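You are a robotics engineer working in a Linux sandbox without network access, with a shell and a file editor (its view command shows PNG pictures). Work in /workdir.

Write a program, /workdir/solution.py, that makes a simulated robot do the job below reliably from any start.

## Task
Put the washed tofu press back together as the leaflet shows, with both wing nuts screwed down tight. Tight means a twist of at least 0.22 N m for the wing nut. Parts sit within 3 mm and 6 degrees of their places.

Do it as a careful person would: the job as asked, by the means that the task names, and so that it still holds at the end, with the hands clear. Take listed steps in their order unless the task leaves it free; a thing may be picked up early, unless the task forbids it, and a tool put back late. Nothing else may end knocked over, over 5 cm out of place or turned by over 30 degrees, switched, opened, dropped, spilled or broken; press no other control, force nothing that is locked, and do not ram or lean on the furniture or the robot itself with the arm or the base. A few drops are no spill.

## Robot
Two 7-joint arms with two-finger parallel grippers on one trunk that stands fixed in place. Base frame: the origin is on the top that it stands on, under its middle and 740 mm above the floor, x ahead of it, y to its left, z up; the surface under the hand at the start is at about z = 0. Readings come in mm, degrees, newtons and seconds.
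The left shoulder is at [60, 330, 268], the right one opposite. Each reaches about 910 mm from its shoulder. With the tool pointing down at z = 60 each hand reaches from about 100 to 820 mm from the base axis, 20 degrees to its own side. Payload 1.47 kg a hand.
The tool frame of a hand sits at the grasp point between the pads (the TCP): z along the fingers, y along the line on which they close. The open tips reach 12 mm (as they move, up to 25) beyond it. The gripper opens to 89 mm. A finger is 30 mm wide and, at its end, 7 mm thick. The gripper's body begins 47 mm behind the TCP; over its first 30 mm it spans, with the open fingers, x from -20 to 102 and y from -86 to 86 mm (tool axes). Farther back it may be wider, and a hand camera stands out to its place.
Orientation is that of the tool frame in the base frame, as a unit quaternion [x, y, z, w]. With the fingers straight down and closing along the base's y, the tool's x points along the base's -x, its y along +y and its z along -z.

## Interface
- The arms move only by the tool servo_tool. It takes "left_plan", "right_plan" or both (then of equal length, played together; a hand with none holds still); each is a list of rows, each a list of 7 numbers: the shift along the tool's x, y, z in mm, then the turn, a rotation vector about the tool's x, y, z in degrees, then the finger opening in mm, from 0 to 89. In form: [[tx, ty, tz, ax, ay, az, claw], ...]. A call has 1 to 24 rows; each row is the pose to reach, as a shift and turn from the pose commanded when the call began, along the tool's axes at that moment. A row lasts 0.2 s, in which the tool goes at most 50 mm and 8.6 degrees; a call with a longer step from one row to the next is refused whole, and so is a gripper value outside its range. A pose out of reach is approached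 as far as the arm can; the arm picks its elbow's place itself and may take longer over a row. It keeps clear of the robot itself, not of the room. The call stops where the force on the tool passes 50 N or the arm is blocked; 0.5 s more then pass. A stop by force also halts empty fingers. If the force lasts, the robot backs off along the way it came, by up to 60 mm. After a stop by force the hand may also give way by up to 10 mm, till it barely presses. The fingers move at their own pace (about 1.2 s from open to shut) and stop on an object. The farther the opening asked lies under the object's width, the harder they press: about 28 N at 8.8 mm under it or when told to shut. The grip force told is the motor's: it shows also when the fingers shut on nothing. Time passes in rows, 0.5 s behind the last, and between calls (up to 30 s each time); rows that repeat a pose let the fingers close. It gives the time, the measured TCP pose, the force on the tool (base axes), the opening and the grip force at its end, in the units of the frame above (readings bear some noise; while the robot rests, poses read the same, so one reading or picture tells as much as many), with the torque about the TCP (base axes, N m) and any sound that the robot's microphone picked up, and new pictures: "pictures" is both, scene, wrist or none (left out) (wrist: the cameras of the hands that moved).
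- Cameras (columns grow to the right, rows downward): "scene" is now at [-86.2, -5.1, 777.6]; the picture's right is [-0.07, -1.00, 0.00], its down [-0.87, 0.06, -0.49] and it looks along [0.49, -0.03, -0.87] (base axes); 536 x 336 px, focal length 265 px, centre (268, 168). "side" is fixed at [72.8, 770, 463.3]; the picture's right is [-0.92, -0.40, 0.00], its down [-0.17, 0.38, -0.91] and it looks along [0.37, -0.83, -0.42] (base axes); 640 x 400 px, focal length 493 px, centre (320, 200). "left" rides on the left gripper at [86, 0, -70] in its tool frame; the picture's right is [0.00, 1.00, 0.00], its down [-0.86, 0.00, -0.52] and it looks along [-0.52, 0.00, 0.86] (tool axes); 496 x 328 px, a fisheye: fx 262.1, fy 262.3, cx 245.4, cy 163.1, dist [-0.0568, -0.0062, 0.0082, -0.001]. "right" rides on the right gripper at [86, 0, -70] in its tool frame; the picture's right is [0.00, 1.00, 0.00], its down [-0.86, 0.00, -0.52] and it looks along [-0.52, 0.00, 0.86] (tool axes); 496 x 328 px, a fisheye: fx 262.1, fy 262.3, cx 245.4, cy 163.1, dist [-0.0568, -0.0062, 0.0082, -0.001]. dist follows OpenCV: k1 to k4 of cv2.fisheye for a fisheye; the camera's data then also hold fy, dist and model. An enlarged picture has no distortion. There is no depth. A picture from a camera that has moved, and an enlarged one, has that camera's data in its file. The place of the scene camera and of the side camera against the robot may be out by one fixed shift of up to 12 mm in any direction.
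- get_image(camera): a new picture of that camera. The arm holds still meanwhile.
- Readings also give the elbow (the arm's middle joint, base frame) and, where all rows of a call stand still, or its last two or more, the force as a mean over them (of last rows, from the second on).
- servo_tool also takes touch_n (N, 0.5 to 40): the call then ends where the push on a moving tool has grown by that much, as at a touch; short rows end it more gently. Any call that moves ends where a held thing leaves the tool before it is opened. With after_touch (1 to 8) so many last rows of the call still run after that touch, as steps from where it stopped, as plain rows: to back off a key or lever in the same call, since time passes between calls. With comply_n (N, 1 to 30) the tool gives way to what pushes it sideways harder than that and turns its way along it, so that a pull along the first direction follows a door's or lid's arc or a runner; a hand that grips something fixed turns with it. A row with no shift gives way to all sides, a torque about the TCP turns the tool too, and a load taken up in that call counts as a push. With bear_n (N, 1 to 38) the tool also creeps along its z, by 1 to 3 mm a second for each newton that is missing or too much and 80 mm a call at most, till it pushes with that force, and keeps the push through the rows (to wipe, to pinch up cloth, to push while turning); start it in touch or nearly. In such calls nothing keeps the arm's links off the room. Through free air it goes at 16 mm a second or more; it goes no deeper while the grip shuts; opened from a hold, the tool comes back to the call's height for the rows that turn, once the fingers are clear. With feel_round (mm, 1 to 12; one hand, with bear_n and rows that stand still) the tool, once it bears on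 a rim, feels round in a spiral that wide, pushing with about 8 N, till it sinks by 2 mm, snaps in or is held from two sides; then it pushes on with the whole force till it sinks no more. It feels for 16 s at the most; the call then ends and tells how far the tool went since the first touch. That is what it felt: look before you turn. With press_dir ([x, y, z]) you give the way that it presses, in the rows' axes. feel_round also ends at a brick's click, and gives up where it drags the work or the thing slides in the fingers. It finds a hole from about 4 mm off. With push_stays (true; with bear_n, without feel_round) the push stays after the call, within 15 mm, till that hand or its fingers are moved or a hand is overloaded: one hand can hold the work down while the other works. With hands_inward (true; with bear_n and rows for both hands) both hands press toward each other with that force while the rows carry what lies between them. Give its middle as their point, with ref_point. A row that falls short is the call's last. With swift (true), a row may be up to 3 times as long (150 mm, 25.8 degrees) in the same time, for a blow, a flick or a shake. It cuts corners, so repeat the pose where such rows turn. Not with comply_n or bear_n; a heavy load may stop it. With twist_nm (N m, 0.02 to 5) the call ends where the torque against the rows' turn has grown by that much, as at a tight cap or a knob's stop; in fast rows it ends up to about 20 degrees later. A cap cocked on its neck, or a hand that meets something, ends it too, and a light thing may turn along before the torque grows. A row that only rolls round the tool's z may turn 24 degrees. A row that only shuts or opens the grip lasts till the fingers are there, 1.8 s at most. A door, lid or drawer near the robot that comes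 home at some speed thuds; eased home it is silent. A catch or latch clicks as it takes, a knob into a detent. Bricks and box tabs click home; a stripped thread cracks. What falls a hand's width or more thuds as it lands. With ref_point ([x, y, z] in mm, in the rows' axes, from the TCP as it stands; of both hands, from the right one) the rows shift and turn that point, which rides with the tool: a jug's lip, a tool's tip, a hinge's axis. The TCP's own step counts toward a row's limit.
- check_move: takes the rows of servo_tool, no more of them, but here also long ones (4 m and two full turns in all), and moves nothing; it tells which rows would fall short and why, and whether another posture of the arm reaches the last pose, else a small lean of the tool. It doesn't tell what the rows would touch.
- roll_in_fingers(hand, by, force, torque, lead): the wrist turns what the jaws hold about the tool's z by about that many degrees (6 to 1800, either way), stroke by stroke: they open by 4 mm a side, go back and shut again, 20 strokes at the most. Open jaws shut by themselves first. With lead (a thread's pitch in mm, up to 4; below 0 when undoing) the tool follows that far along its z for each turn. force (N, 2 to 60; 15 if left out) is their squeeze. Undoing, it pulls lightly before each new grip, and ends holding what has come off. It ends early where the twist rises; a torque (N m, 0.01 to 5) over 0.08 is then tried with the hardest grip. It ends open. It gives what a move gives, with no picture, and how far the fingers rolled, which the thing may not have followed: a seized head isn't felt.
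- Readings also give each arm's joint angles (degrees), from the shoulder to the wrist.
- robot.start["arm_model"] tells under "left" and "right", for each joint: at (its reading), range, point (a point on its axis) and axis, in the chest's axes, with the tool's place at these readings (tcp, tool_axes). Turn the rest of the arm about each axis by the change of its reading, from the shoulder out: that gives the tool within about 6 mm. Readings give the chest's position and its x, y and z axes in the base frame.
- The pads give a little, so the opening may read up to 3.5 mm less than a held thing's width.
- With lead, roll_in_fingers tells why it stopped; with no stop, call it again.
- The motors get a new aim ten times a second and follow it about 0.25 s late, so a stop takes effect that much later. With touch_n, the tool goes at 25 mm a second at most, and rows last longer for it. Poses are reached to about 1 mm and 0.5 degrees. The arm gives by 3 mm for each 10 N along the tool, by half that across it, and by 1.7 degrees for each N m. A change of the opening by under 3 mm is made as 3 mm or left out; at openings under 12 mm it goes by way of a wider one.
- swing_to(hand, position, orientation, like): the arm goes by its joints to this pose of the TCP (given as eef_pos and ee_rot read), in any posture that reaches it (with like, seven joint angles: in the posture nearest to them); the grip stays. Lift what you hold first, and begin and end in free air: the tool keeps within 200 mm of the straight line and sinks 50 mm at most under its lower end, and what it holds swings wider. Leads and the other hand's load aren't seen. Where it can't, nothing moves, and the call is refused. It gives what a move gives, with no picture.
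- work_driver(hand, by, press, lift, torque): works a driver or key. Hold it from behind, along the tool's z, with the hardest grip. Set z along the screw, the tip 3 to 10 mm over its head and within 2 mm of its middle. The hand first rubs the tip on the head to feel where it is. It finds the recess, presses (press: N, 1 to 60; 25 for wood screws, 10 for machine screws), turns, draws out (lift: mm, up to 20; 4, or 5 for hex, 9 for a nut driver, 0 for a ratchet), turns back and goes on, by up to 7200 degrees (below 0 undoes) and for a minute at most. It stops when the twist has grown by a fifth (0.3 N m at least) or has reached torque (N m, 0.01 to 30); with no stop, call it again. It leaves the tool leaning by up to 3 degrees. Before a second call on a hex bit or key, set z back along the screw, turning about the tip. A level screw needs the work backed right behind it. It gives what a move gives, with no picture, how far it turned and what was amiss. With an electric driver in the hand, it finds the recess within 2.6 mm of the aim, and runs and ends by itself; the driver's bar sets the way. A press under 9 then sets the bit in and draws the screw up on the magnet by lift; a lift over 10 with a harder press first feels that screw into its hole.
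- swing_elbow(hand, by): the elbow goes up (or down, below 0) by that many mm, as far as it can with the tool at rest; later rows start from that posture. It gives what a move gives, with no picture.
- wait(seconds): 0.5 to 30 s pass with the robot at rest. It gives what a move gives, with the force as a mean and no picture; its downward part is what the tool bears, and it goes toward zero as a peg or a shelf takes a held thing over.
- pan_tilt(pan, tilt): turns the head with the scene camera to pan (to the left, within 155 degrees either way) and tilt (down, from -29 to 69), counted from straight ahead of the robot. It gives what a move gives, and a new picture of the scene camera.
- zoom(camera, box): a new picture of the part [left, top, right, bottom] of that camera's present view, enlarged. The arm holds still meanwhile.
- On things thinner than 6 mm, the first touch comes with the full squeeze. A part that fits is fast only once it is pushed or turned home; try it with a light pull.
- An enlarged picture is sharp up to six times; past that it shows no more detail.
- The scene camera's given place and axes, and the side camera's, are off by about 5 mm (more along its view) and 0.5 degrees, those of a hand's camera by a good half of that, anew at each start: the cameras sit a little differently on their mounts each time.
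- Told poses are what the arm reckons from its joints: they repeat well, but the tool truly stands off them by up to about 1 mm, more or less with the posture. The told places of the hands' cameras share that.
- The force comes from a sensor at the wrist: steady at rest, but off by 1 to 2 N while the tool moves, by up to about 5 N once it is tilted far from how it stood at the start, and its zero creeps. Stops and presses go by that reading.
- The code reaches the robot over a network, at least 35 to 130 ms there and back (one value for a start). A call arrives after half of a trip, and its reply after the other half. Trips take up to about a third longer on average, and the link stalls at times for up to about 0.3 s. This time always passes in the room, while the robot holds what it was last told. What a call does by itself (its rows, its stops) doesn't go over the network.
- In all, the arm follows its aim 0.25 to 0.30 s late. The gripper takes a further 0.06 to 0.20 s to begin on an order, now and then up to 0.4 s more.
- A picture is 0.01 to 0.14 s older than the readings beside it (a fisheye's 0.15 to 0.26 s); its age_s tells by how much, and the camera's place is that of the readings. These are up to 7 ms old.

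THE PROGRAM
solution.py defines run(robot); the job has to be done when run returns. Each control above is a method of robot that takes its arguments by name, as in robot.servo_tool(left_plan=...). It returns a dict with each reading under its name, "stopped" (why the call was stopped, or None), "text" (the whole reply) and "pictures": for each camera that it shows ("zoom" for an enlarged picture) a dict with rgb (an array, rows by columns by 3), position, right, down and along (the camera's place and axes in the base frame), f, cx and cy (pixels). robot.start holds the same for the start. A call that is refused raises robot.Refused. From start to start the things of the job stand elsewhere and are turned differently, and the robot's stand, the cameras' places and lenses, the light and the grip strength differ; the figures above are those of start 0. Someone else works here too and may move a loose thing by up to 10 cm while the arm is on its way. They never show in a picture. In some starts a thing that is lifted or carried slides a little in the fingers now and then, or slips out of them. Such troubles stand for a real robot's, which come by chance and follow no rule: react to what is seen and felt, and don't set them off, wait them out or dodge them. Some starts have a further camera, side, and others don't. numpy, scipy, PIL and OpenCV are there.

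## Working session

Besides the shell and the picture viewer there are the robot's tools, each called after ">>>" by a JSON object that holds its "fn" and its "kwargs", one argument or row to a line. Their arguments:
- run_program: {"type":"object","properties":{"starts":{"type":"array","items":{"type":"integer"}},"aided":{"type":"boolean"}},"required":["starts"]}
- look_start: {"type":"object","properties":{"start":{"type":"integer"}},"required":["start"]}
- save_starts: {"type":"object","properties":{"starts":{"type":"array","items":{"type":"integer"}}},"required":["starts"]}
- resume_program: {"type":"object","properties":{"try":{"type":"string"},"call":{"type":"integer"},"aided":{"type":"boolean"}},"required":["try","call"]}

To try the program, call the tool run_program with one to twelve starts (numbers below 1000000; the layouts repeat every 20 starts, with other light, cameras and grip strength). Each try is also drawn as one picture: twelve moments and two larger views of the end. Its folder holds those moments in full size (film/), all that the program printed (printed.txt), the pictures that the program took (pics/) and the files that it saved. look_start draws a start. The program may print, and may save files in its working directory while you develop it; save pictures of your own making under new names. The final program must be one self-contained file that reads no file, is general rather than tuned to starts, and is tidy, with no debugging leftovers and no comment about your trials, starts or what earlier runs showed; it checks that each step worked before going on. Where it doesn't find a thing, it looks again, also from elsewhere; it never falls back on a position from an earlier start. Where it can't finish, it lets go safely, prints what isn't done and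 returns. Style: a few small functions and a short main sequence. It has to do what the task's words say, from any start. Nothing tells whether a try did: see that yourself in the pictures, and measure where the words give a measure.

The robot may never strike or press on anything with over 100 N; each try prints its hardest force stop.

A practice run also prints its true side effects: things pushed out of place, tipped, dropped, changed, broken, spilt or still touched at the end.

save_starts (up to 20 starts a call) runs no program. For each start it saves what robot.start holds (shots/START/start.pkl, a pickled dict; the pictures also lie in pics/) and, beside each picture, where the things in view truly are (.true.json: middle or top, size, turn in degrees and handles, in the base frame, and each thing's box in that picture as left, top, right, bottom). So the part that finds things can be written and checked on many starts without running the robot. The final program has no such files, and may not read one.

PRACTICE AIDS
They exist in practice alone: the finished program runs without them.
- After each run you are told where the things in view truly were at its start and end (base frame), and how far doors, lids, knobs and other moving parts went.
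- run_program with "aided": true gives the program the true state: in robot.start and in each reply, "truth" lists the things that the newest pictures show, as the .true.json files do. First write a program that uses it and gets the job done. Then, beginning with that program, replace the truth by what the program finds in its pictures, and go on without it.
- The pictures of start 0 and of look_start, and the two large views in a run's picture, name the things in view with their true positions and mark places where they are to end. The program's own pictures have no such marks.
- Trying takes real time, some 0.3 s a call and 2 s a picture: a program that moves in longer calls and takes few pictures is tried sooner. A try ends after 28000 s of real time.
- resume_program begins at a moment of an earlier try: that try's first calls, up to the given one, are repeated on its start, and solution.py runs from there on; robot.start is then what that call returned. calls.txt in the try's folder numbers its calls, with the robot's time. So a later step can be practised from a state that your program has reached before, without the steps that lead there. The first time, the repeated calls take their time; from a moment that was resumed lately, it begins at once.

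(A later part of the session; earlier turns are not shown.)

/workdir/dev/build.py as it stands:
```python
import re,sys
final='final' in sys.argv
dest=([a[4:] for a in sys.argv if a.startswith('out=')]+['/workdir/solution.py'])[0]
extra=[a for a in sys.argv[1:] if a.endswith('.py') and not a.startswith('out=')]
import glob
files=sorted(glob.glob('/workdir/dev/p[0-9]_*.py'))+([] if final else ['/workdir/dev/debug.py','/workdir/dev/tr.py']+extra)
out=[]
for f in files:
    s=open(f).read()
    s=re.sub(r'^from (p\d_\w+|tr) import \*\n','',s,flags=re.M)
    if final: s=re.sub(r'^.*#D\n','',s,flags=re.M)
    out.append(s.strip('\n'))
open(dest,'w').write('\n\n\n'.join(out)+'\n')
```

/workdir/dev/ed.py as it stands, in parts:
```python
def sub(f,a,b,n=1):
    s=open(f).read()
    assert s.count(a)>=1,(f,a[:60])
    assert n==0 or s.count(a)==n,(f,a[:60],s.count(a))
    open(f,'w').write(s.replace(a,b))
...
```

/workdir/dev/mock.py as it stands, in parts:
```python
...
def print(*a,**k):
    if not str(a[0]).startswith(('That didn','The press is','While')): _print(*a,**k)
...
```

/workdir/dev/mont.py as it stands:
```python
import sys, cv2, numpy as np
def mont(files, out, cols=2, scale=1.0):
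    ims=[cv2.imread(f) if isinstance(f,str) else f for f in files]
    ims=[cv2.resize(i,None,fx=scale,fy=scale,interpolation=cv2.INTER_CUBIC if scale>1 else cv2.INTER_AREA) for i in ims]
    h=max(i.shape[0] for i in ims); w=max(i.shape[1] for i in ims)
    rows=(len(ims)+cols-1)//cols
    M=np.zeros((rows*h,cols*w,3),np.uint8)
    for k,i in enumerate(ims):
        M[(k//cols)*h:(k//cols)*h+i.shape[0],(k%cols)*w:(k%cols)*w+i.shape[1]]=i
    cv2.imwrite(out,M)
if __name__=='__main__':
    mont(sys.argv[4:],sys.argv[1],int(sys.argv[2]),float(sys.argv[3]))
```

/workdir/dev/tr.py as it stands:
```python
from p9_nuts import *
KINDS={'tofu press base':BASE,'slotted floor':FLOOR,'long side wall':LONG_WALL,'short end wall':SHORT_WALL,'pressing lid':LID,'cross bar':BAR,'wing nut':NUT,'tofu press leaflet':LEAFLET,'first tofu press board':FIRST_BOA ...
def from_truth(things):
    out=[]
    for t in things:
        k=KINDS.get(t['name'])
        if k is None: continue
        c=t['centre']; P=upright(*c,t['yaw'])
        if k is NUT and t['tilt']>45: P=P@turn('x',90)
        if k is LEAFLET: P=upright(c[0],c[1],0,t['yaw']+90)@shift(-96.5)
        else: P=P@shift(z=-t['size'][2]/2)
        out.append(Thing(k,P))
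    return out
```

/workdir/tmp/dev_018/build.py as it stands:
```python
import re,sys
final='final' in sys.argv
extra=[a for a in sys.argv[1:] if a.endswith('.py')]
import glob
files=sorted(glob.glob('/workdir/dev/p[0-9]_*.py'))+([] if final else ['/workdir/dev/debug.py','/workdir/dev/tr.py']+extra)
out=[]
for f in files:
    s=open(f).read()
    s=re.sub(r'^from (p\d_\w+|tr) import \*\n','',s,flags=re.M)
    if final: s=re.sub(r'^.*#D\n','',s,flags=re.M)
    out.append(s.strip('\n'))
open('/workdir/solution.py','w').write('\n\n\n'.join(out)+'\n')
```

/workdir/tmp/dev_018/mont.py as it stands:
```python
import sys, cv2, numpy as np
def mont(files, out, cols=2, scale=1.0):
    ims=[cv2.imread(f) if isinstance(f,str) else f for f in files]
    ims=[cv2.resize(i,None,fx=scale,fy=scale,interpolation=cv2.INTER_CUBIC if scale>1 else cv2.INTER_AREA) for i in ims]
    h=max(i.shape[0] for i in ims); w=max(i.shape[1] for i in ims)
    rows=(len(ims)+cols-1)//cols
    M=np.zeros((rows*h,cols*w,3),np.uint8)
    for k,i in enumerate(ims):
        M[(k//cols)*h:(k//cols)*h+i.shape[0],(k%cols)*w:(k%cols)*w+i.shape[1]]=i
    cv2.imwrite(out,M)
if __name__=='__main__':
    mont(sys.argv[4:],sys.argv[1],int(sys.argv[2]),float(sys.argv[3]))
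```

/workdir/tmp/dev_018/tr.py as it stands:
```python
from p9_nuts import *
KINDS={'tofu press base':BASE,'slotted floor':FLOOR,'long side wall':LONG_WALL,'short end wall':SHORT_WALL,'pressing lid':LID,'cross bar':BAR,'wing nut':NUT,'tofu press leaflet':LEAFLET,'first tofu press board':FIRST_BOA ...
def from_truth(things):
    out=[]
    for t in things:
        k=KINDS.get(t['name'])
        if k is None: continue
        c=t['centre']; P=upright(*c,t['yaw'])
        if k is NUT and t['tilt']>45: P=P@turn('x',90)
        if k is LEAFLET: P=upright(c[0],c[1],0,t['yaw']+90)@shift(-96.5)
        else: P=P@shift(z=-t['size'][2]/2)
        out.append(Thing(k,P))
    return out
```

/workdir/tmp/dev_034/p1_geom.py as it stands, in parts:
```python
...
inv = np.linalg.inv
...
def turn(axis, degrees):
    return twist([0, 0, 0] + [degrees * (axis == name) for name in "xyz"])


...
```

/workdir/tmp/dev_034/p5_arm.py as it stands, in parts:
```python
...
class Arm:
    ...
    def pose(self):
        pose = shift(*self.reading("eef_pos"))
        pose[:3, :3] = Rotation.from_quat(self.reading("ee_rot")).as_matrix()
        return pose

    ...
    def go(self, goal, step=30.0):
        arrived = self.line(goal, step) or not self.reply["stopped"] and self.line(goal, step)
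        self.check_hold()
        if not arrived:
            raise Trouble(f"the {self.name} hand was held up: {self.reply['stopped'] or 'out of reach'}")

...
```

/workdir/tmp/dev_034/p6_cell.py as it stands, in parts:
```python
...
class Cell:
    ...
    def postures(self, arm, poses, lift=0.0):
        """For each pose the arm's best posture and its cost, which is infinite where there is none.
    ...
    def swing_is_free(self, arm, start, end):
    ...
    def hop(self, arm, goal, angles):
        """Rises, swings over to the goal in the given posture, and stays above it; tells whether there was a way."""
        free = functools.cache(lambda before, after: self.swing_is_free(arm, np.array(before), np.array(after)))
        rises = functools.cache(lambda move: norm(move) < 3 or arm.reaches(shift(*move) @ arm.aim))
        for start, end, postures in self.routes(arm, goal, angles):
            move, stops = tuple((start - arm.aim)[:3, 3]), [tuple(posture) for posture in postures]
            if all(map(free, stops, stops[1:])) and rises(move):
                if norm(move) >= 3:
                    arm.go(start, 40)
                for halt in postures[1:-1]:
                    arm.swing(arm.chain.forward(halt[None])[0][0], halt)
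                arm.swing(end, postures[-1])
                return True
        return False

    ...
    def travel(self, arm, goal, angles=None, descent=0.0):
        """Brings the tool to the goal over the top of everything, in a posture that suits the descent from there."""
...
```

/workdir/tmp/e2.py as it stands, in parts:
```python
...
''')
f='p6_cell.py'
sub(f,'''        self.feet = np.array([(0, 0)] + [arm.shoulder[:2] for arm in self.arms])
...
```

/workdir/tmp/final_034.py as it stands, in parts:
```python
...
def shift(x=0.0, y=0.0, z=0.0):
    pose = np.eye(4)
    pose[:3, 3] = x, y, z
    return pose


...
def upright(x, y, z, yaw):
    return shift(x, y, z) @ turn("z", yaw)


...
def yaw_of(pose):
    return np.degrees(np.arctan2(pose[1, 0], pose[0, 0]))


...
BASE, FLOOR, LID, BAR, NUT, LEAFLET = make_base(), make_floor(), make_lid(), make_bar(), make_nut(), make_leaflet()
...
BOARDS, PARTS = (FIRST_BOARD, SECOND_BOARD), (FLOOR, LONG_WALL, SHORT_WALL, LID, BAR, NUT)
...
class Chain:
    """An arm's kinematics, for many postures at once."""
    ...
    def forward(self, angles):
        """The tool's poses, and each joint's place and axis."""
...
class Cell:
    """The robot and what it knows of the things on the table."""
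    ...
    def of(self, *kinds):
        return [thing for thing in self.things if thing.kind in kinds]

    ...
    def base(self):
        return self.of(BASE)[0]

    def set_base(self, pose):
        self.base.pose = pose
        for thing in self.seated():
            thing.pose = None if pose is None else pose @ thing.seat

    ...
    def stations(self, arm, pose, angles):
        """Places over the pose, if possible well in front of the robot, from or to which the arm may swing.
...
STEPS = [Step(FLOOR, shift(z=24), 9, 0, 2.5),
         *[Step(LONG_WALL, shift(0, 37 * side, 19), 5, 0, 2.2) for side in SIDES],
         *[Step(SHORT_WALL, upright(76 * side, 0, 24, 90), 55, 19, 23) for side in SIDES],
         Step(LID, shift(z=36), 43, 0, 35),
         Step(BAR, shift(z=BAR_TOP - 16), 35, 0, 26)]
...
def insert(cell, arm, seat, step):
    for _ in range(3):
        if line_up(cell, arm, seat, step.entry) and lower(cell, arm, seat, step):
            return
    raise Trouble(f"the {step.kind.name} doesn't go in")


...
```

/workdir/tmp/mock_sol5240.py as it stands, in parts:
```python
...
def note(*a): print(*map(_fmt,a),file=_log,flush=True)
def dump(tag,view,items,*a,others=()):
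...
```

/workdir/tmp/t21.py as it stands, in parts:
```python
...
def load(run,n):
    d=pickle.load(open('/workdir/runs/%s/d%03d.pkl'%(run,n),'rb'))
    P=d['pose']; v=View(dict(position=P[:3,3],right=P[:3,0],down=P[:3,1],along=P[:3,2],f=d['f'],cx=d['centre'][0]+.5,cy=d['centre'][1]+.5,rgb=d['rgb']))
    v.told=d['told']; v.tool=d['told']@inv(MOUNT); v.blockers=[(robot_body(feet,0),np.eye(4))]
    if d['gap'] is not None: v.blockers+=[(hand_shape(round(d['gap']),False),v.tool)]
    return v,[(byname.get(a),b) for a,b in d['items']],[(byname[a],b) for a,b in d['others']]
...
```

View /workdir/tmp/m1.png

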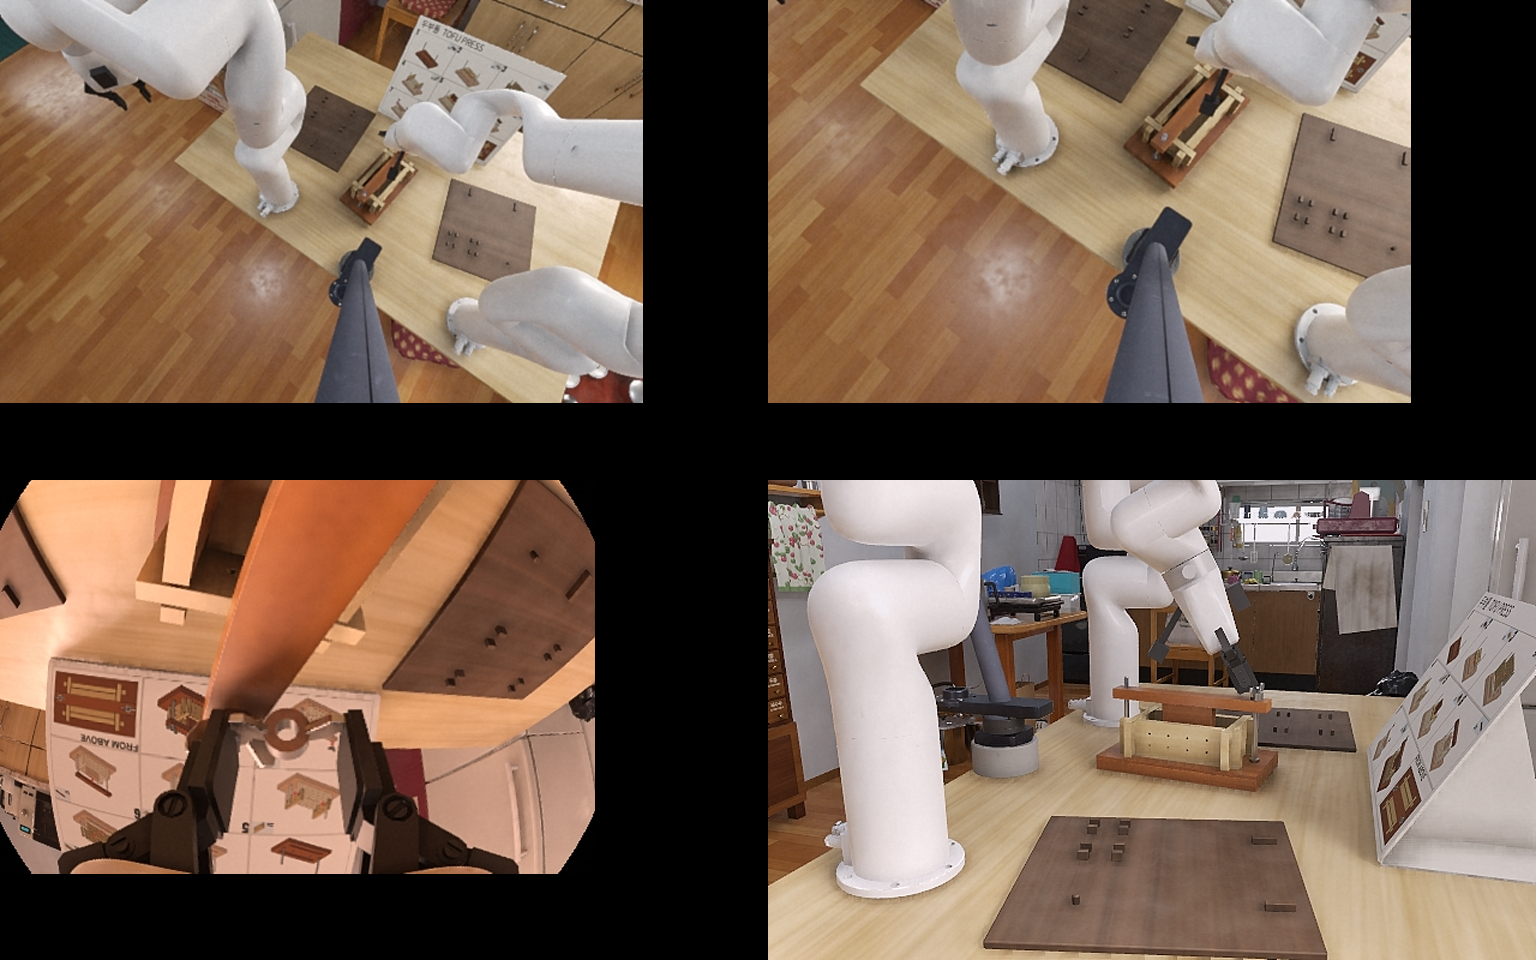

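```bash
cd /workdir; cat > solution.py <<'EOF'
import numpy as np, pickle
def run(robot):
    s=robot.start
    for k,v in s.items():
        if k.startswith('right'): print(k,str(v)[:200])
    pickle.dump({k:v for k,v in s.items()},open('s.pkl','wb'))
EOF
```

```text
(no output)
```

>>> {"fn": "resume_program", "kwargs": {
  "try": "034_start85",
  "call": 922
}}

```text
start 85: the program ran to its end; ended at 1192 s after 0 calls; force stops 0; side effects: tp nut0 is still touched; picture: runs/036_start85/film.png
truly, at the start (base frame, mm): tofu press base middle [269.0, 76.0, 68.0], turned 173.0 degrees; slotted floor middle [269.0, 491.0, 16.0], turned -91.0 degrees; long side wall middle [385.0, 360.0, 38.0], turned -87.0 degrees; short end wall middle [240.0, -192.0, 36.0], turned 13.0 degrees; long side wall middle [465.0, 365.0, 38.0], turned -87.0 degrees; short end wall middle [254.0, -256.0, 36.0], turned 13.0 degrees; pressing lid middle [378.0, -352.0, 41.0], turned 90.0 degrees; cross bar middle [434.0, -245.0, 24.0], turned -77.0 degrees; wing nut middle [79.0, 231.0, 9.0], turned -3.0 degrees; wing nut middle [248.0, -336.0, 17.0], turned -172.0 degrees; tofu press leaflet middle [634.0, 30.0, 133.0], turned -90.0 degrees; first tofu press board middle [370.0, 359.0, 9.0], turned -87.0 degrees; second tofu press board middle [325.0, -270.0, 9.0], turned -77.0 degrees
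truly, at the end (base frame, mm): tofu press base middle [269.0, 77.0, 68.0], turned 173.0 degrees; slotted floor middle [270.0, 77.0, 30.0], turned 173.0 degrees; long side wall middle [273.0, 114.0, 49.0], turned -7.0 degrees; short end wall middle [344.0, 67.0, 52.0], turned -97.0 degrees; long side wall middle [264.0, 40.0, 49.0], turned 173.0 degrees; short end wall middle [194.0, 87.0, 52.0], turned -97.0 degrees; pressing lid middle [269.0, 78.0, 69.0], turned 173.0 degrees; cross bar middle [269.0, 77.0, 110.0], turned -7.0 degrees; wing nut middle [267.0, 233.0, 238.0], turned -3.0 degrees; wing nut middle [373.0, 64.0, 129.0], turned -106.0 degrees; first tofu press board middle [370.0, 359.0, 9.0], turned -87.0 degrees; tofu press leaflet middle [634.0, 30.0, 133.0], turned -90.0 degrees
right_eef_pos [267.0, 229.7, 259.6]
right_ee_rot [-0.67, 0.703, 0.168, 0.171]
right_force [0.2, 0.4, 0.1]
right_wrist_torque [-0.06, 0.01, 0.02]
right_finger_gap 42.8
right_finger_force 27.8
right_joint angles [-6.4, 38.7, 86.7, 111.0, -45.4, 44.3, -170.2]
right_elbow [250.1, -298.9, 495.0]
right joints allow a turn about the tool's z of [360.0, -10.0]
```

```bash
cd /workdir; cp tmp/final_034.py solution.py; cat > tmp/q1.py <<'EOF'
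import sys,pickle,numpy as np
sys.path.insert(0,'/workdir')
from solution import *
np.set_printoptions(suppress=True,precision=1,linewidth=200)
s=pickle.load(open('/workdir/runs/036_start85/s.pkl','rb'))
print([k for k in s])
s0=pickle.load(open('/workdir/shots/5/start.pkl','rb'))
chest=shift(*s['chest position'])
ch=Chain((s if 'arm_model' in s else s0)['arm_model']['right'],chest)
a=np.array([-6.4, 38.7, 86.7, 111.0, -45.4, 44.3, -170.2]); b=np.array([-3.2, 5.4, 63.7, 133.1, -48.2, 33.4, -94.6])
for t in np.arange(0,2.8,0.2):
    q=a+t*(b-a); T=ch.forward(q[None])[0][0]
    print(round(t,1),q,T[:3,3],T[:3,2]*10,round(yaw_of(T)))
EOF
python3 tmp/q1.py
```

```text
['stopped', 'text', 't', 'left_eef_pos', 'left_ee_rot', 'left_force', 'left_wrist_torque', 'left_finger_gap', 'left_finger_force', 'left_joint angles', 'left_elbow', 'right_eef_pos', 'right_ee_rot', 'right_force', 'right_wrist_torque', 'right_finger_gap', 'right_finger_force', 'right_joint angles', 'right_elbow', "right joints allow a turn about the tool's z of", 'chest position', 'chest axes', 'head pan, tilt', 'pictures', 'arm_model']
0.0 [  -6.4   38.7   86.7  111.   -45.4   44.3 -170.2] [267.3 229.4 259.1] [ 0.1  4.6 -8.9] -93
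0.2 [  -5.8   32.    82.1  115.4  -46.    42.1 -155.1] [272.9 209.1 224.6] [ 1.1  3.9 -9.1] -107
0.4 [  -5.1   25.4   77.5  119.8  -46.5   39.9 -140. ] [285.4 183.3 195.9] [ 2.   3.2 -9.3] -121
0.6 [  -4.5   18.7   72.9  124.3  -47.1   37.8 -124.8] [303.  152.9 174.2] [ 2.9  2.5 -9.3] -136
0.8 [  -3.8   12.1   68.3  128.7  -47.6   35.6 -109.7] [323.7 118.9 160.1] [ 3.7  1.8 -9.1] -151
1.0 [ -3.2   5.4  63.7 133.1 -48.2  33.4 -94.6] [345.5  82.2 153.6] [ 4.5  1.1 -8.8] -168
1.2 [ -2.6  -1.3  59.1 137.5 -48.8  31.2 -79.5] [366.5  43.8 154.2] [ 5.2  0.6 -8.5] 174
1.4 [ -1.9  -7.9  54.5 141.9 -49.3  29.  -64.4] [385.3   4.6 160.8] [ 5.9  0.  -8.1] 155
1.6 [ -1.3 -14.6  49.9 146.4 -49.9  26.9 -49.2] [400.5 -34.6 172. ] [ 6.4 -0.4 -7.7] 134
1.8 [ -0.6 -21.2  45.3 150.8 -50.4  24.7 -34.1] [411.5 -72.8 186.5] [ 6.9 -0.8 -7.2] 115
2.0 [  0.  -27.9  40.7 155.2 -51.   22.5 -19. ] [ 417.8 -109.3  202.4] [ 7.2 -1.2 -6.8] 98
2.2 [  0.6 -34.6  36.1 159.6 -51.6  20.3  -3.9] [ 419.8 -143.2  218.4] [ 7.6 -1.4 -6.4] 84
2.4 [  1.3 -41.2  31.5 164.  -52.1  18.1  11.2] [ 417.7 -173.9  233.1] [ 7.9 -1.5 -6. ] 72
2.6 [  1.9 -47.9  26.9 168.5 -52.7  16.   26.4] [ 412.5 -200.6  245.5] [ 8.1 -1.5 -5.6] 61
18:[Dec 29 ~00:00] run 022 (8 starts, 60 min): 4 ok. Failures: flipped-wrist swings near feet, lid check too strict, base spun by fork pulses in tightening. resume_program replays diverge on long histories.
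```

```bash
cd /workdir; cat > solution.py <<'EOF'
import numpy as np, pickle
def run(robot):
    s=robot.start
    for k,v in s.items():
        if k.startswith('right'): print(k,str(v)[:200])
    pickle.dump({k:v for k,v in s.items()},open('s.pkl','wb'))
EOF
```

```text
(no output)
```

>>> {"fn": "resume_program", "kwargs": {
  "try": "034_start85",
  "call": 920
}}

```text
start 85: the program ran to its end; ended at 1190 s after 0 calls; force stops 0; side effects: tp nut0 is still touched; picture: runs/037_start85/film.png
truly, at the start (base frame, mm): tofu press base middle [269.0, 76.0, 68.0], turned 173.0 degrees; slotted floor middle [269.0, 491.0, 16.0], turned -91.0 degrees; long side wall middle [385.0, 360.0, 38.0], turned -87.0 degrees; short end wall middle [240.0, -192.0, 36.0], turned 13.0 degrees; long side wall middle [465.0, 365.0, 38.0], turned -87.0 degrees; short end wall middle [254.0, -256.0, 36.0], turned 13.0 degrees; pressing lid middle [378.0, -352.0, 41.0], turned 90.0 degrees; cross bar middle [434.0, -245.0, 24.0], turned -77.0 degrees; wing nut middle [79.0, 231.0, 9.0], turned -3.0 degrees; wing nut middle [248.0, -336.0, 17.0], turned -172.0 degrees; tofu press leaflet middle [634.0, 30.0, 133.0], turned -90.0 degrees; first tofu press board middle [370.0, 359.0, 9.0], turned -87.0 degrees; second tofu press board middle [325.0, -270.0, 9.0], turned -77.0 degrees
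truly, at the end (base frame, mm): tofu press base middle [269.0, 77.0, 68.0], turned 173.0 degrees; slotted floor middle [270.0, 77.0, 30.0], turned 173.0 degrees; long side wall middle [273.0, 114.0, 49.0], turned -7.0 degrees; short end wall middle [344.0, 67.0, 52.0], turned -97.0 degrees; long side wall middle [264.0, 40.0, 49.0], turned 173.0 degrees; short end wall middle [194.0, 87.0, 52.0], turned -97.0 degrees; pressing lid middle [269.0, 78.0, 69.0], turned 173.0 degrees; cross bar middle [269.0, 77.0, 110.0], turned -7.0 degrees; wing nut middle [79.0, 232.0, 59.0], turned -3.0 degrees; wing nut middle [373.0, 64.0, 129.0], turned -106.0 degrees; first tofu press board middle [370.0, 359.0, 9.0], turned -87.0 degrees
right_eef_pos [79.3, 229.3, 80.6]
right_ee_rot [-0.67, 0.703, 0.169, 0.171]
right_force [0.3, 0.3, 0.0]
right_wrist_torque [-0.05, 0.04, 0.03]
right_finger_gap 42.8
right_finger_force 27.8
right_joint angles [46.0, 25.8, 37.0, 126.1, -64.0, 10.9, -129.6]
right_elbow [152.1, -188.9, 513.0]
right joints allow a turn about the tool's z of [20.0, -30.0]
```

```bash
cd /workdir; cp tmp/final_034.py solution.py; cat > tmp/q2.py <<'EOF'
import sys,pickle,numpy as np
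sys.path.insert(0,'/workdir')
from solution import *
np.set_printoptions(suppress=True,precision=1,linewidth=200)
s=pickle.load(open('/workdir/runs/037_start85/s.pkl','rb'))
s0=pickle.load(open('/workdir/shots/5/start.pkl','rb'))
s['pictures']=s0['pictures']
class R: start=s
cell=Cell(R)
arm=cell.arms[1]
cell.base.pose=upright(269,77,0,173)
parts=[t for t in cell.things if t.kind in PARTS and t.kind is not NUT]
for st in STEPS:
    t=next(t for t in cell.of(st.kind) if t.seat is None); t.seat=st.seat; t.step=st
n0,n1=cell.of(NUT); n0.seat=shift(-104,0,118)
cell.set_base(cell.base.pose)
cell.of(LEAFLET)[0].pose=upright(538,30,0,0)
for c,p,a in cell.stations(arm,arm.aim,arm.angles): print(round(c),p[:3,3],a)
EOF
python3 tmp/q2.py
```

```text
615 [ 79.3 229.3 133. ] [  45.4   16.    40.   129.6  -35.7   12.3 -152.2]
740 [ 79.3 229.3 258. ] [  -2.5   17.1   94.1  122.4  -31.1   33.8 -157.4]
810 [ 79.3 229.3 328. ] [  -3.7   28.4  104.1  113.3  -41.1   50.5 -151.7]
177 [266.9 229.3 258. ] [ 27.    8.7  42.1 114.1   6.8  33.4 155.4]
247 [266.9 229.3 328. ] [ 26.9   4.9  41.4 106.    9.   44.5 155.2]
```

```bash
cd /workdir/runs/034_start85; python3 ../../dev/mont.py /workdir/tmp/m2.png 4 0.75 $(for n in 259 263 271 277 282 295 300 305 316 320 325 331; do echo pics/${n}_zoom.png; done); ls pics | grep png | awk -F_ '$1>230 && $1<540{printf "%s ",$1}'
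```

```text
231 238 255 259 263 271 277 282 295 300 305 316 320 325 331 343 349 354 362 379 383 391 396 401 414 419 424 435 439 444 449 462 467 472 480 497 501 505 509 517 522 527 
```

View /workdir/tmp/m2.png

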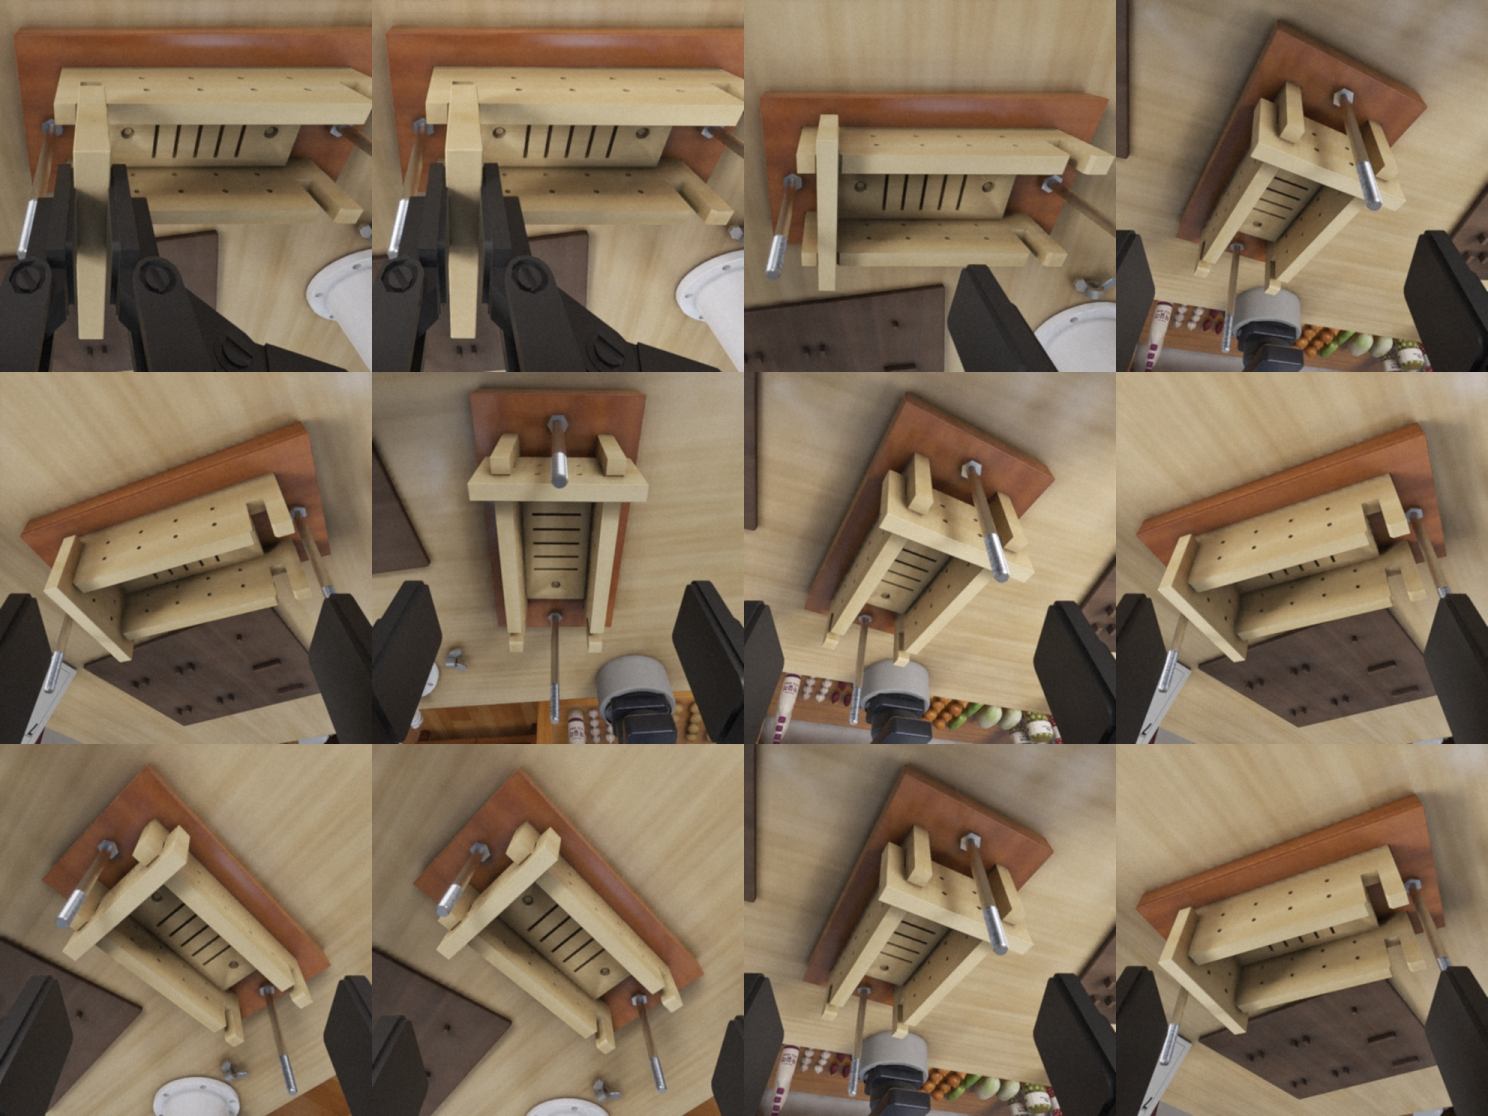

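```bash
cd /workdir; cat > solution.py <<'EOF'
import numpy as np, pickle
def run(robot):
    r=robot.get_image(camera='side')
    robot.zoom(camera='side',box=[250,150,450,290])
    for t in r.get('truth',[]): print(t)
EOF
```

```text
(no output)
```

>>> {"fn": "resume_program", "kwargs": {
  "try": "034_start85",
  "call": 271,
  "aided": true
}}

```text
start 85: the program ran to its end; ended at 349 s after 2 calls; force stops 0; side effects: none; picture: runs/038_start85/film.png
truly, at the start (base frame, mm): tofu press base middle [269.0, 76.0, 68.0], turned 173.0 degrees; slotted floor middle [269.0, 491.0, 16.0], turned -91.0 degrees; long side wall middle [385.0, 360.0, 38.0], turned -87.0 degrees; short end wall middle [240.0, -192.0, 36.0], turned 13.0 degrees; long side wall middle [465.0, 365.0, 38.0], turned -87.0 degrees; short end wall middle [254.0, -256.0, 36.0], turned 13.0 degrees; pressing lid middle [378.0, -352.0, 41.0], turned 90.0 degrees; cross bar middle [434.0, -245.0, 24.0], turned -77.0 degrees; wing nut middle [79.0, 231.0, 9.0], turned -3.0 degrees; wing nut middle [248.0, -336.0, 17.0], turned -172.0 degrees; tofu press leaflet middle [634.0, 30.0, 133.0], turned -90.0 degrees; first tofu press board middle [370.0, 359.0, 9.0], turned -87.0 degrees; second tofu press board middle [325.0, -270.0, 9.0], turned -77.0 degrees
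truly, at the end (base frame, mm): tofu press base middle [269.0, 76.0, 68.0], turned 173.0 degrees; slotted floor middle [270.0, 76.0, 30.0], turned 173.0 degrees; long side wall middle [274.0, 113.0, 49.0], turned -7.0 degrees; short end wall middle [344.0, 67.0, 63.0], turned -97.0 degrees; long side wall middle [265.0, 39.0, 49.0], turned 173.0 degrees; short end wall middle [254.0, -256.0, 36.0], turned 13.0 degrees; pressing lid middle [378.0, -352.0, 41.0], turned 90.0 degrees; cross bar middle [434.0, -245.0, 24.0], turned -77.0 degrees; wing nut middle [79.0, 231.0, 9.0], turned -3.0 degrees; wing nut middle [251.0, -336.0, 17.0], turned -172.0 degrees; second tofu press board middle [325.0, -270.0, 9.0], turned -77.0 degrees; tofu press leaflet middle [634.0, 30.0, 133.0], turned -90.0 degrees
{'name': 'tofu press base', 'centre': [269.0, 76.0, 68.0], 'size': [250.0, 130.0, 136.0], 'yaw': 173.0, 'tilt': 0, 'foot_top_z': [0.0, 136.0]}
{'name': 'slotted floor', 'centre': [270.0, 76.0, 30.0], 'size': [138.0, 58.0, 12.0], 'yaw': 173.0, 'tilt': 0, 'foot_top_z': [24.0, 36.0]}
{'name': 'long side wall', 'centre': [274.0, 113.0, 49.0], 'size': [190.0, 12.0, 60.0], 'yaw': -7.0, 'tilt': 0, 'foot_top_z': [19.0, 79.0]}
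{'name': 'short end wall', 'centre': [344.0, 67.0, 63.0], 'size': [112.0, 12.0, 55.0], 'yaw': -97.0, 'tilt': 2, 'foot_top_z': [36.0, 91.0]}
{'name': 'long side wall', 'centre': [265.0, 39.0, 49.0], 'size': [190.0, 12.0, 60.0], 'yaw': 173.0, 'tilt': 0, 'foot_top_z': [19.0, 79.0]}
{'name': 'short end wall', 'centre': [254.0, -256.0, 36.0], 'size': [112.0, 12.0, 55.0], 'yaw': 13.0, 'tilt': 0, 'foot_top_z': [8.0, 63.0]}
{'name': 'pressing lid', 'centre': [378.0, -352.0, 41.0], 'size': [138.0, 60.0, 66.0], 'yaw': 90.0, 'tilt': 0, 'foot_top_z': [8.0, 74.0]}
{'name': 'cross bar', 'centre': [434.0, -245.0, 24.0], 'size': [244.0, 28.0, 16.0], 'yaw': -77.0, 'tilt': 0, 'foot_top_z': [16.0, 32.0]}
{'name': 'wing nut', 'centre': [79.0, 231.0, 9.0], 'size': [43.0, 18.0, 22.0], 'yaw': -3.0, 'tilt': 90, 'foot_top_z': [0.0, 18.0]}
{'name': 'wing nut', 'centre': [251.0, -336.0, 17.0], 'size': [43.0, 18.0, 22.0], 'yaw': -172.0, 'tilt': 90, 'foot_top_z': [1.0, 32.0]}
{'name': 'second tofu press board', 'centre': [325.0, -270.0, 9.0], 'size': [270.0, 285.0, 18.0], 'yaw': -77.0, 'tilt': 0, 'foot_top_z': [0.0, 18.0]}
{'name': 'tofu press leaflet', 'centre': [634.0, 30.0, 133.0], 'size': [420.0, 193.0, 265.0], 'yaw': -90.0, 'tilt': 0, 'foot_top_z': [0.0, 265.0]}
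```

```bash
cd /workdir; cat > solution.py <<'EOF'
import numpy as np, pickle
def run(robot):
    r=robot.get_image(camera='side')
    p=r['pictures']['side']
    for t in r.get('truth',[]):
        if t['name'] in('wing nut','cross bar','pressing lid'): print(t)
        if t['name']=='wing nut':
            d=np.array(t['centre'])-p['position']; z=d@p['along']
            u,v=p['cx']+p['f']*(d@p['right'])/z,p['cy']+p['f']*(d@p['down'])/z
            robot.zoom(camera='side',box=[u-35,v-25,u+35,v+25])
EOF
```

```text
(no output)
```

>>> {"fn": "resume_program", "kwargs": {
  "try": "034_start85",
  "call": 1420,
  "aided": true
}}

```text
start 85: the program ran to its end; ended at 1830 s after 3 calls; force stops 0; side effects: none; picture: runs/039_start85/film.png
truly, at the start (base frame, mm): tofu press base middle [269.0, 76.0, 68.0], turned 173.0 degrees; slotted floor middle [269.0, 491.0, 16.0], turned -91.0 degrees; long side wall middle [385.0, 360.0, 38.0], turned -87.0 degrees; short end wall middle [240.0, -192.0, 36.0], turned 13.0 degrees; long side wall middle [465.0, 365.0, 38.0], turned -87.0 degrees; short end wall middle [254.0, -256.0, 36.0], turned 13.0 degrees; pressing lid middle [378.0, -352.0, 41.0], turned 90.0 degrees; cross bar middle [434.0, -245.0, 24.0], turned -77.0 degrees; wing nut middle [79.0, 231.0, 9.0], turned -3.0 degrees; wing nut middle [248.0, -336.0, 17.0], turned -172.0 degrees; tofu press leaflet middle [634.0, 30.0, 133.0], turned -90.0 degrees; first tofu press board middle [370.0, 359.0, 9.0], turned -87.0 degrees; second tofu press board middle [325.0, -270.0, 9.0], turned -77.0 degrees
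truly, at the end (base frame, mm): tofu press base middle [359.0, 17.0, 68.0], turned 129.0 degrees; long side wall middle [388.0, 40.0, 49.0], turned -51.0 degrees; short end wall middle [407.0, -43.0, 52.0], turned -141.0 degrees; long side wall middle [331.0, -6.0, 49.0], turned 129.0 degrees; short end wall middle [312.0, 76.0, 52.0], turned -141.0 degrees; pressing lid middle [360.0, 18.0, 69.0], turned 129.0 degrees; cross bar middle [358.0, 16.0, 110.0], turned -51.0 degrees; wing nut middle [157.0, 95.0, 11.0], turned -76.0 degrees; wing nut middle [424.0, -65.0, 129.0], turned -114.0 degrees
{'name': 'pressing lid', 'centre': [360.0, 18.0, 69.0], 'size': [138.0, 60.0, 66.0], 'yaw': 129.0, 'tilt': 0, 'foot_top_z': [36.0, 102.0]}
{'name': 'cross bar', 'centre': [358.0, 16.0, 110.0], 'size': [244.0, 28.0, 16.0], 'yaw': -51.0, 'tilt': 0, 'foot_top_z': [102.0, 118.0]}
{'name': 'wing nut', 'centre': [157.0, 95.0, 11.0], 'size': [43.0, 18.0, 22.0], 'yaw': -76.0, 'tilt': 0, 'foot_top_z': [0.0, 22.0]}
{'name': 'wing nut', 'centre': [424.0, -65.0, 129.0], 'size': [43.0, 18.0, 22.0], 'yaw': -114.0, 'tilt': 0, 'foot_top_z': [118.0, 140.0]}
```

```bash
cd /workdir; cp tmp/final_034.py solution.py; cd runs/034_start85; L=$(ls pics | grep png | sort -n | tail -8); echo $L; python3 ../../dev/mont.py /workdir/tmp/m3.png 4 0.75 $(for n in $L; do echo pics/$n; done); sed -n 1170,1420p calls.txt | awk '{printf "%s ", substr($4,1,2)}'
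```

```text
1327_zoom.png 1348_zoom.png 1357_zoom.png 1416_zoom.png 1425_zoom.png 1447_zoom.png 1456_zoom.png 1478_zoom.png
ch se sw sw ch se wa zo ch se se se se se se se se se se se se se se se se se se se se se se se se se se se se se se se se se se se se se se se se se se se se se se se se se se se se se se se se se se se se se se se se se se se se se se se se se se se se se se se wa zo se ch se sw sw ch se wa zo ch se se se se se se se se se se se se se se se se se se wa zo se ch se sw sw ch se wa zo ch se se se se se se se se se se se se se se se se se se se se se se se se se se se se se se se se se se se se se se se se se se se se se se se se se se se se se se se wa zo se ch se sw sw ch se wa zo ch se se se se se se se se se se se se se se se se se se wa zo se ch se sw sw ch se wa zo ch se se se se se se se se se se se se se se se se se se se wa zo ch se sw 
```

View /workdir/tmp/m3.png

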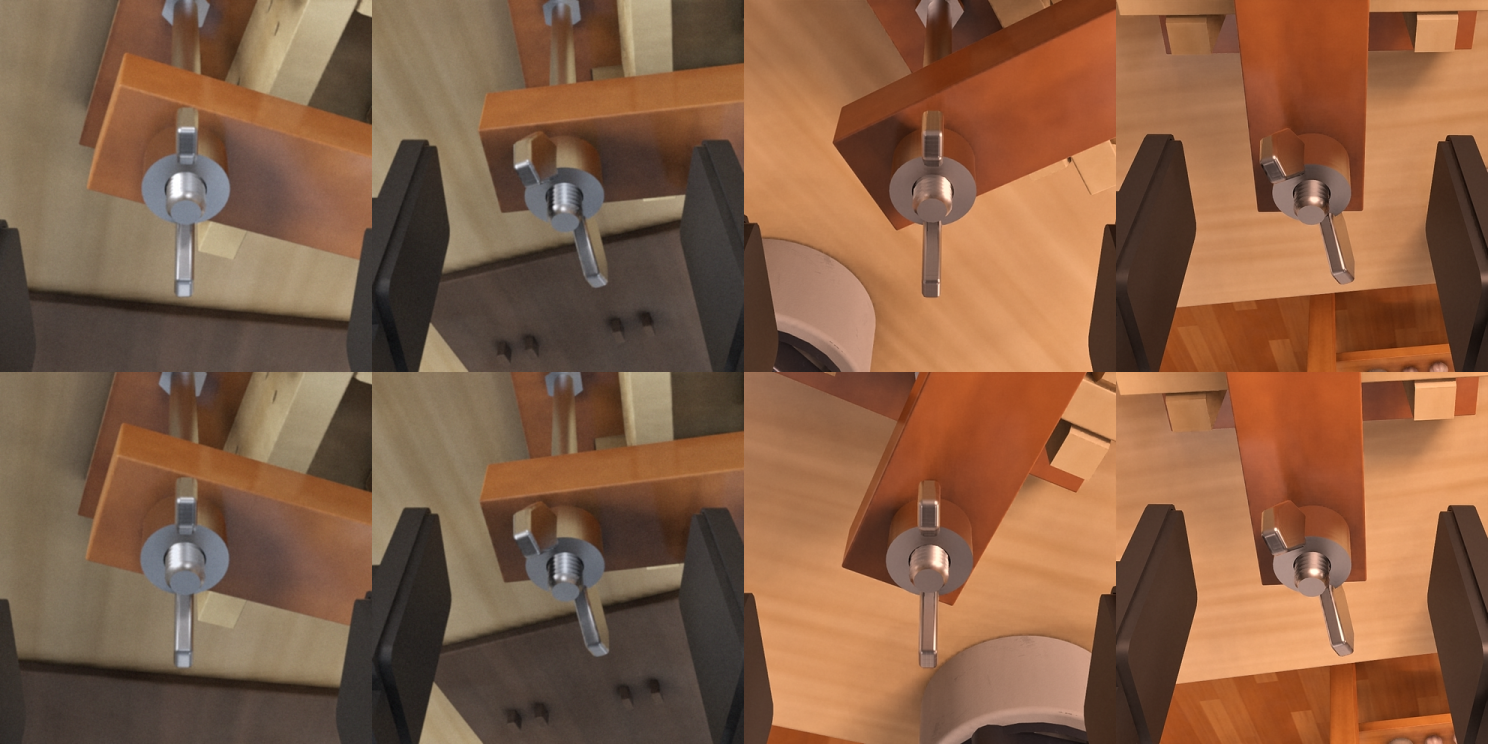

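```bash
cd /workdir/dev; grep -n "def hop" -A20 p6_cell.py; python3 - <<'EOF'
from ed import *
sub('p6_cell.py','''                    arm.go(start, 40)
''','''                    arm.go(start, 40)
                    if not self.swing_is_free(arm, arm.angles, postures[1]):
                        note("POSTURE differs", arm.name, arm.angles, postures[0])  #D
                        return self.hop(arm, goal, angles)
''')
sub('p6_cell.py','''        """Rises, swings over to the goal in the given posture, and stays above it; tells whether there was a way."""
''','''        """Rises, swings over to the goal in the given posture, and stays above it; tells whether there was a way.

        The arm picks its own posture as it rises, so the swing is checked again from there.
        """
''')
EOF
grep -n "def hop" -A26 p6_cell.py
```

```text
207:    def hop(self, arm, goal, angles):
208-        """Rises, swings over to the goal in the given posture, and stays above it; tells whether there was a way."""
209-        free = functools.cache(lambda before, after: self.swing_is_free(arm, np.array(before), np.array(after)))
210-        rises = functools.cache(lambda move: norm(move) < 3 or arm.reaches(shift(*move) @ arm.aim))
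211-        for start, end, postures in self.routes(arm, goal, angles):
212-            move, stops = tuple((start - arm.aim)[:3, 3]), [tuple(posture) for posture in postures]
213-            if all(map(free, stops, stops[1:])) and rises(move):
214-                if norm(move) >= 3:
215-                    arm.go(start, 40)
216-                for halt in postures[1:-1]:
217-                    arm.swing(arm.chain.forward(halt[None])[0][0], halt)
218-                arm.swing(end, postures[-1])
219-                return True
220-        return False
221-
222-    def unwind(self, arm):
223-        """Gets the arm out of a corner: high up, and then into an easy posture in front of its shoulder."""
224-        front = pointing_down(380, arm.shoulder[1], 340, 0)
225-        note("unwind", arm.name, arm.aim[:3, 3], arm.angles)  #D
226-        for x, z in ((0, 220), (300, 220), (300, 340)):
227-            if gap_between(arm.aim, front)[0] > 10 and (x == 0 or arm.aim[2, 3] > OVER_STUDS + 30):
207:    def hop(self, arm, goal, angles):
208-        """Rises, swings over to the goal in the given posture, and stays above it; tells whether there was a way.
209-
210-        The arm picks its own posture as it rises, so the swing is checked again from there.
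211-        """
212-        free = functools.cache(lambda before, after: self.swing_is_free(arm, np.array(before), np.array(after)))
213-        rises = functools.cache(lambda move: norm(move) < 3 or arm.reaches(shift(*move) @ arm.aim))
214-        for start, end, postures in self.routes(arm, goal, angles):
215-            move, stops = tuple((start - arm.aim)[:3, 3]), [tuple(posture) for posture in postures]
216-            if all(map(free, stops, stops[1:])) and rises(move):
217-                if norm(move) >= 3:
218-                    arm.go(start, 40)
219-                    if not self.swing_is_free(arm, arm.angles, postures[1]):
220-                        note("POSTURE differs", arm.name, arm.angles, postures[0])  #D
221-                        return self.hop(arm, goal, angles)
222-                for halt in postures[1:-1]:
223-                    arm.swing(arm.chain.forward(halt[None])[0][0], halt)
224-                arm.swing(end, postures[-1])
225-                return True
226-        return False
227-
228-    def unwind(self, arm):
229-        """Gets the arm out of a corner: high up, and then into an easy posture in front of its shoulder."""
230-        front = pointing_down(380, arm.shoulder[1], 340, 0)
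231-        note("unwind", arm.name, arm.aim[:3, 3], arm.angles)  #D
232-        for x, z in ((0, 220), (300, 220), (300, 340)):
233-            if gap_between(arm.aim, front)[0] > 10 and (x == 0 or arm.aim[2, 3] > OVER_STUDS + 30):
```

```bash
cd /workdir/dev; cat > x10.py <<'EOF'
def run(robot):
    robot.start['pictures']={n:robot.get_image(camera=n)['pictures'][n] for n in('left','right')}
    cell=Cell(robot); arm=cell.arms[1]
    cell.base.pose=upright(269,77,0,173)
    for st in STEPS:
        t=next(t for t in cell.of(st.kind) if t.seat is None); t.seat=st.seat; t.step=st
    n0,n1=cell.of(NUT); n0.seat=shift(-104,0,118); cell.set_base(cell.base.pose)
    cell.of(LEAFLET)[0].pose=upright(538,30,0,0)
    n1.pose=upright(79,242,59,-3)@turn('x',90)
    arm.opening=31; arm.held=n1; arm.hold=inv(arm.pose)@n1.pose; arm.width=arm.gap
    ch=arm.chain; q=np.array([0.,-27.9,40.7,155.2,-51.,22.5,-19.])
    goal=ch.forward(q[None])[0][0]; goal[:3,3]=(400,-130,80)
    old=arm.swing
    def swing(g,a): print('swing from',arm.aim[:3,3].round(),arm.angles,'to',g[:3,3].round(),a.round()); old(g,a)
    arm.swing=swing
    cell.travel(arm,goal,descent=25)
    print('arrived',arm.pose[:3,3],arm.angles)
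    print(open('log.txt').read())
EOF
python3 build.py x10.py
```

```text
(no output)
```

>>> {"fn": "resume_program", "kwargs": {
  "try": "034_start85",
  "call": 920
}}

```text
start 85: the program ran to its end; ended at 1207 s after 8 calls; force stops 0; side effects: tp nut0 is still touched; picture: runs/040_start85/film.png
truly, at the start (base frame, mm): tofu press base middle [269.0, 76.0, 68.0], turned 173.0 degrees; slotted floor middle [269.0, 491.0, 16.0], turned -91.0 degrees; long side wall middle [385.0, 360.0, 38.0], turned -87.0 degrees; short end wall middle [240.0, -192.0, 36.0], turned 13.0 degrees; long side wall middle [465.0, 365.0, 38.0], turned -87.0 degrees; short end wall middle [254.0, -256.0, 36.0], turned 13.0 degrees; pressing lid middle [378.0, -352.0, 41.0], turned 90.0 degrees; cross bar middle [434.0, -245.0, 24.0], turned -77.0 degrees; wing nut middle [79.0, 231.0, 9.0], turned -3.0 degrees; wing nut middle [248.0, -336.0, 17.0], turned -172.0 degrees; tofu press leaflet middle [634.0, 30.0, 133.0], turned -90.0 degrees; first tofu press board middle [370.0, 359.0, 9.0], turned -87.0 degrees; second tofu press board middle [325.0, -270.0, 9.0], turned -77.0 degrees
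truly, at the end (base frame, mm): tofu press base middle [269.0, 77.0, 68.0], turned 173.0 degrees; long side wall middle [273.0, 114.0, 49.0], turned -7.0 degrees; short end wall middle [344.0, 67.0, 52.0], turned -97.0 degrees; long side wall middle [264.0, 40.0, 49.0], turned 173.0 degrees; short end wall middle [194.0, 87.0, 52.0], turned -97.0 degrees; pressing lid middle [269.0, 78.0, 69.0], turned 173.0 degrees; cross bar middle [269.0, 77.0, 110.0], turned -7.0 degrees; wing nut middle [414.0, -125.0, 64.0], turned -156.0 degrees; wing nut middle [373.0, 64.0, 129.0], turned -106.0 degrees; second tofu press board middle [325.0, -270.0, 9.0], turned -77.0 degrees; tofu press leaflet middle [634.0, 30.0, 133.0], turned -90.0 degrees
swing from [267. 229. 261.] [  -6.8   38.3   87.1  111.2  -44.9   44.1 -170.5] to [ 360. -110.  330.] [-58.  53. 126. 117. -41.  98. 169.]
swing from [ 360. -110.  330.] [-58.9  52.1 126.3 117.5 -40.   97.7 167.8] to [ 400. -130.  340.] [ 49. -38.  -1. 146. -50.  54. -33.]
arrived [ 401.1 -129.8   80.5] [  33.1   -2.5    9.1  155.7 -100.8   35.4   29.2]
POSTURE differs right [-6.80 38 87 111 -45 44 -170] [27 8.53 42 114 6.93 34 155]
```

```bash
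cd /workdir/dev; python3 build.py final; cd ..; diff tmp/final_034.py solution.py; cp solution.py tmp/final_041.py
```

```text
1161c1161,1164
<         """Rises, swings over to the goal in the given posture, and stays above it; tells whether there was a way."""
---
>         """Rises, swings over to the goal in the given posture, and stays above it; tells whether there was a way.
> 
>         The arm picks its own posture as it rises, so the swing is checked again from there.
>         """
1168a1172,1173
>                     if not self.swing_is_free(arm, arm.angles, postures[1]):
>                         return self.hop(arm, goal, angles)
```

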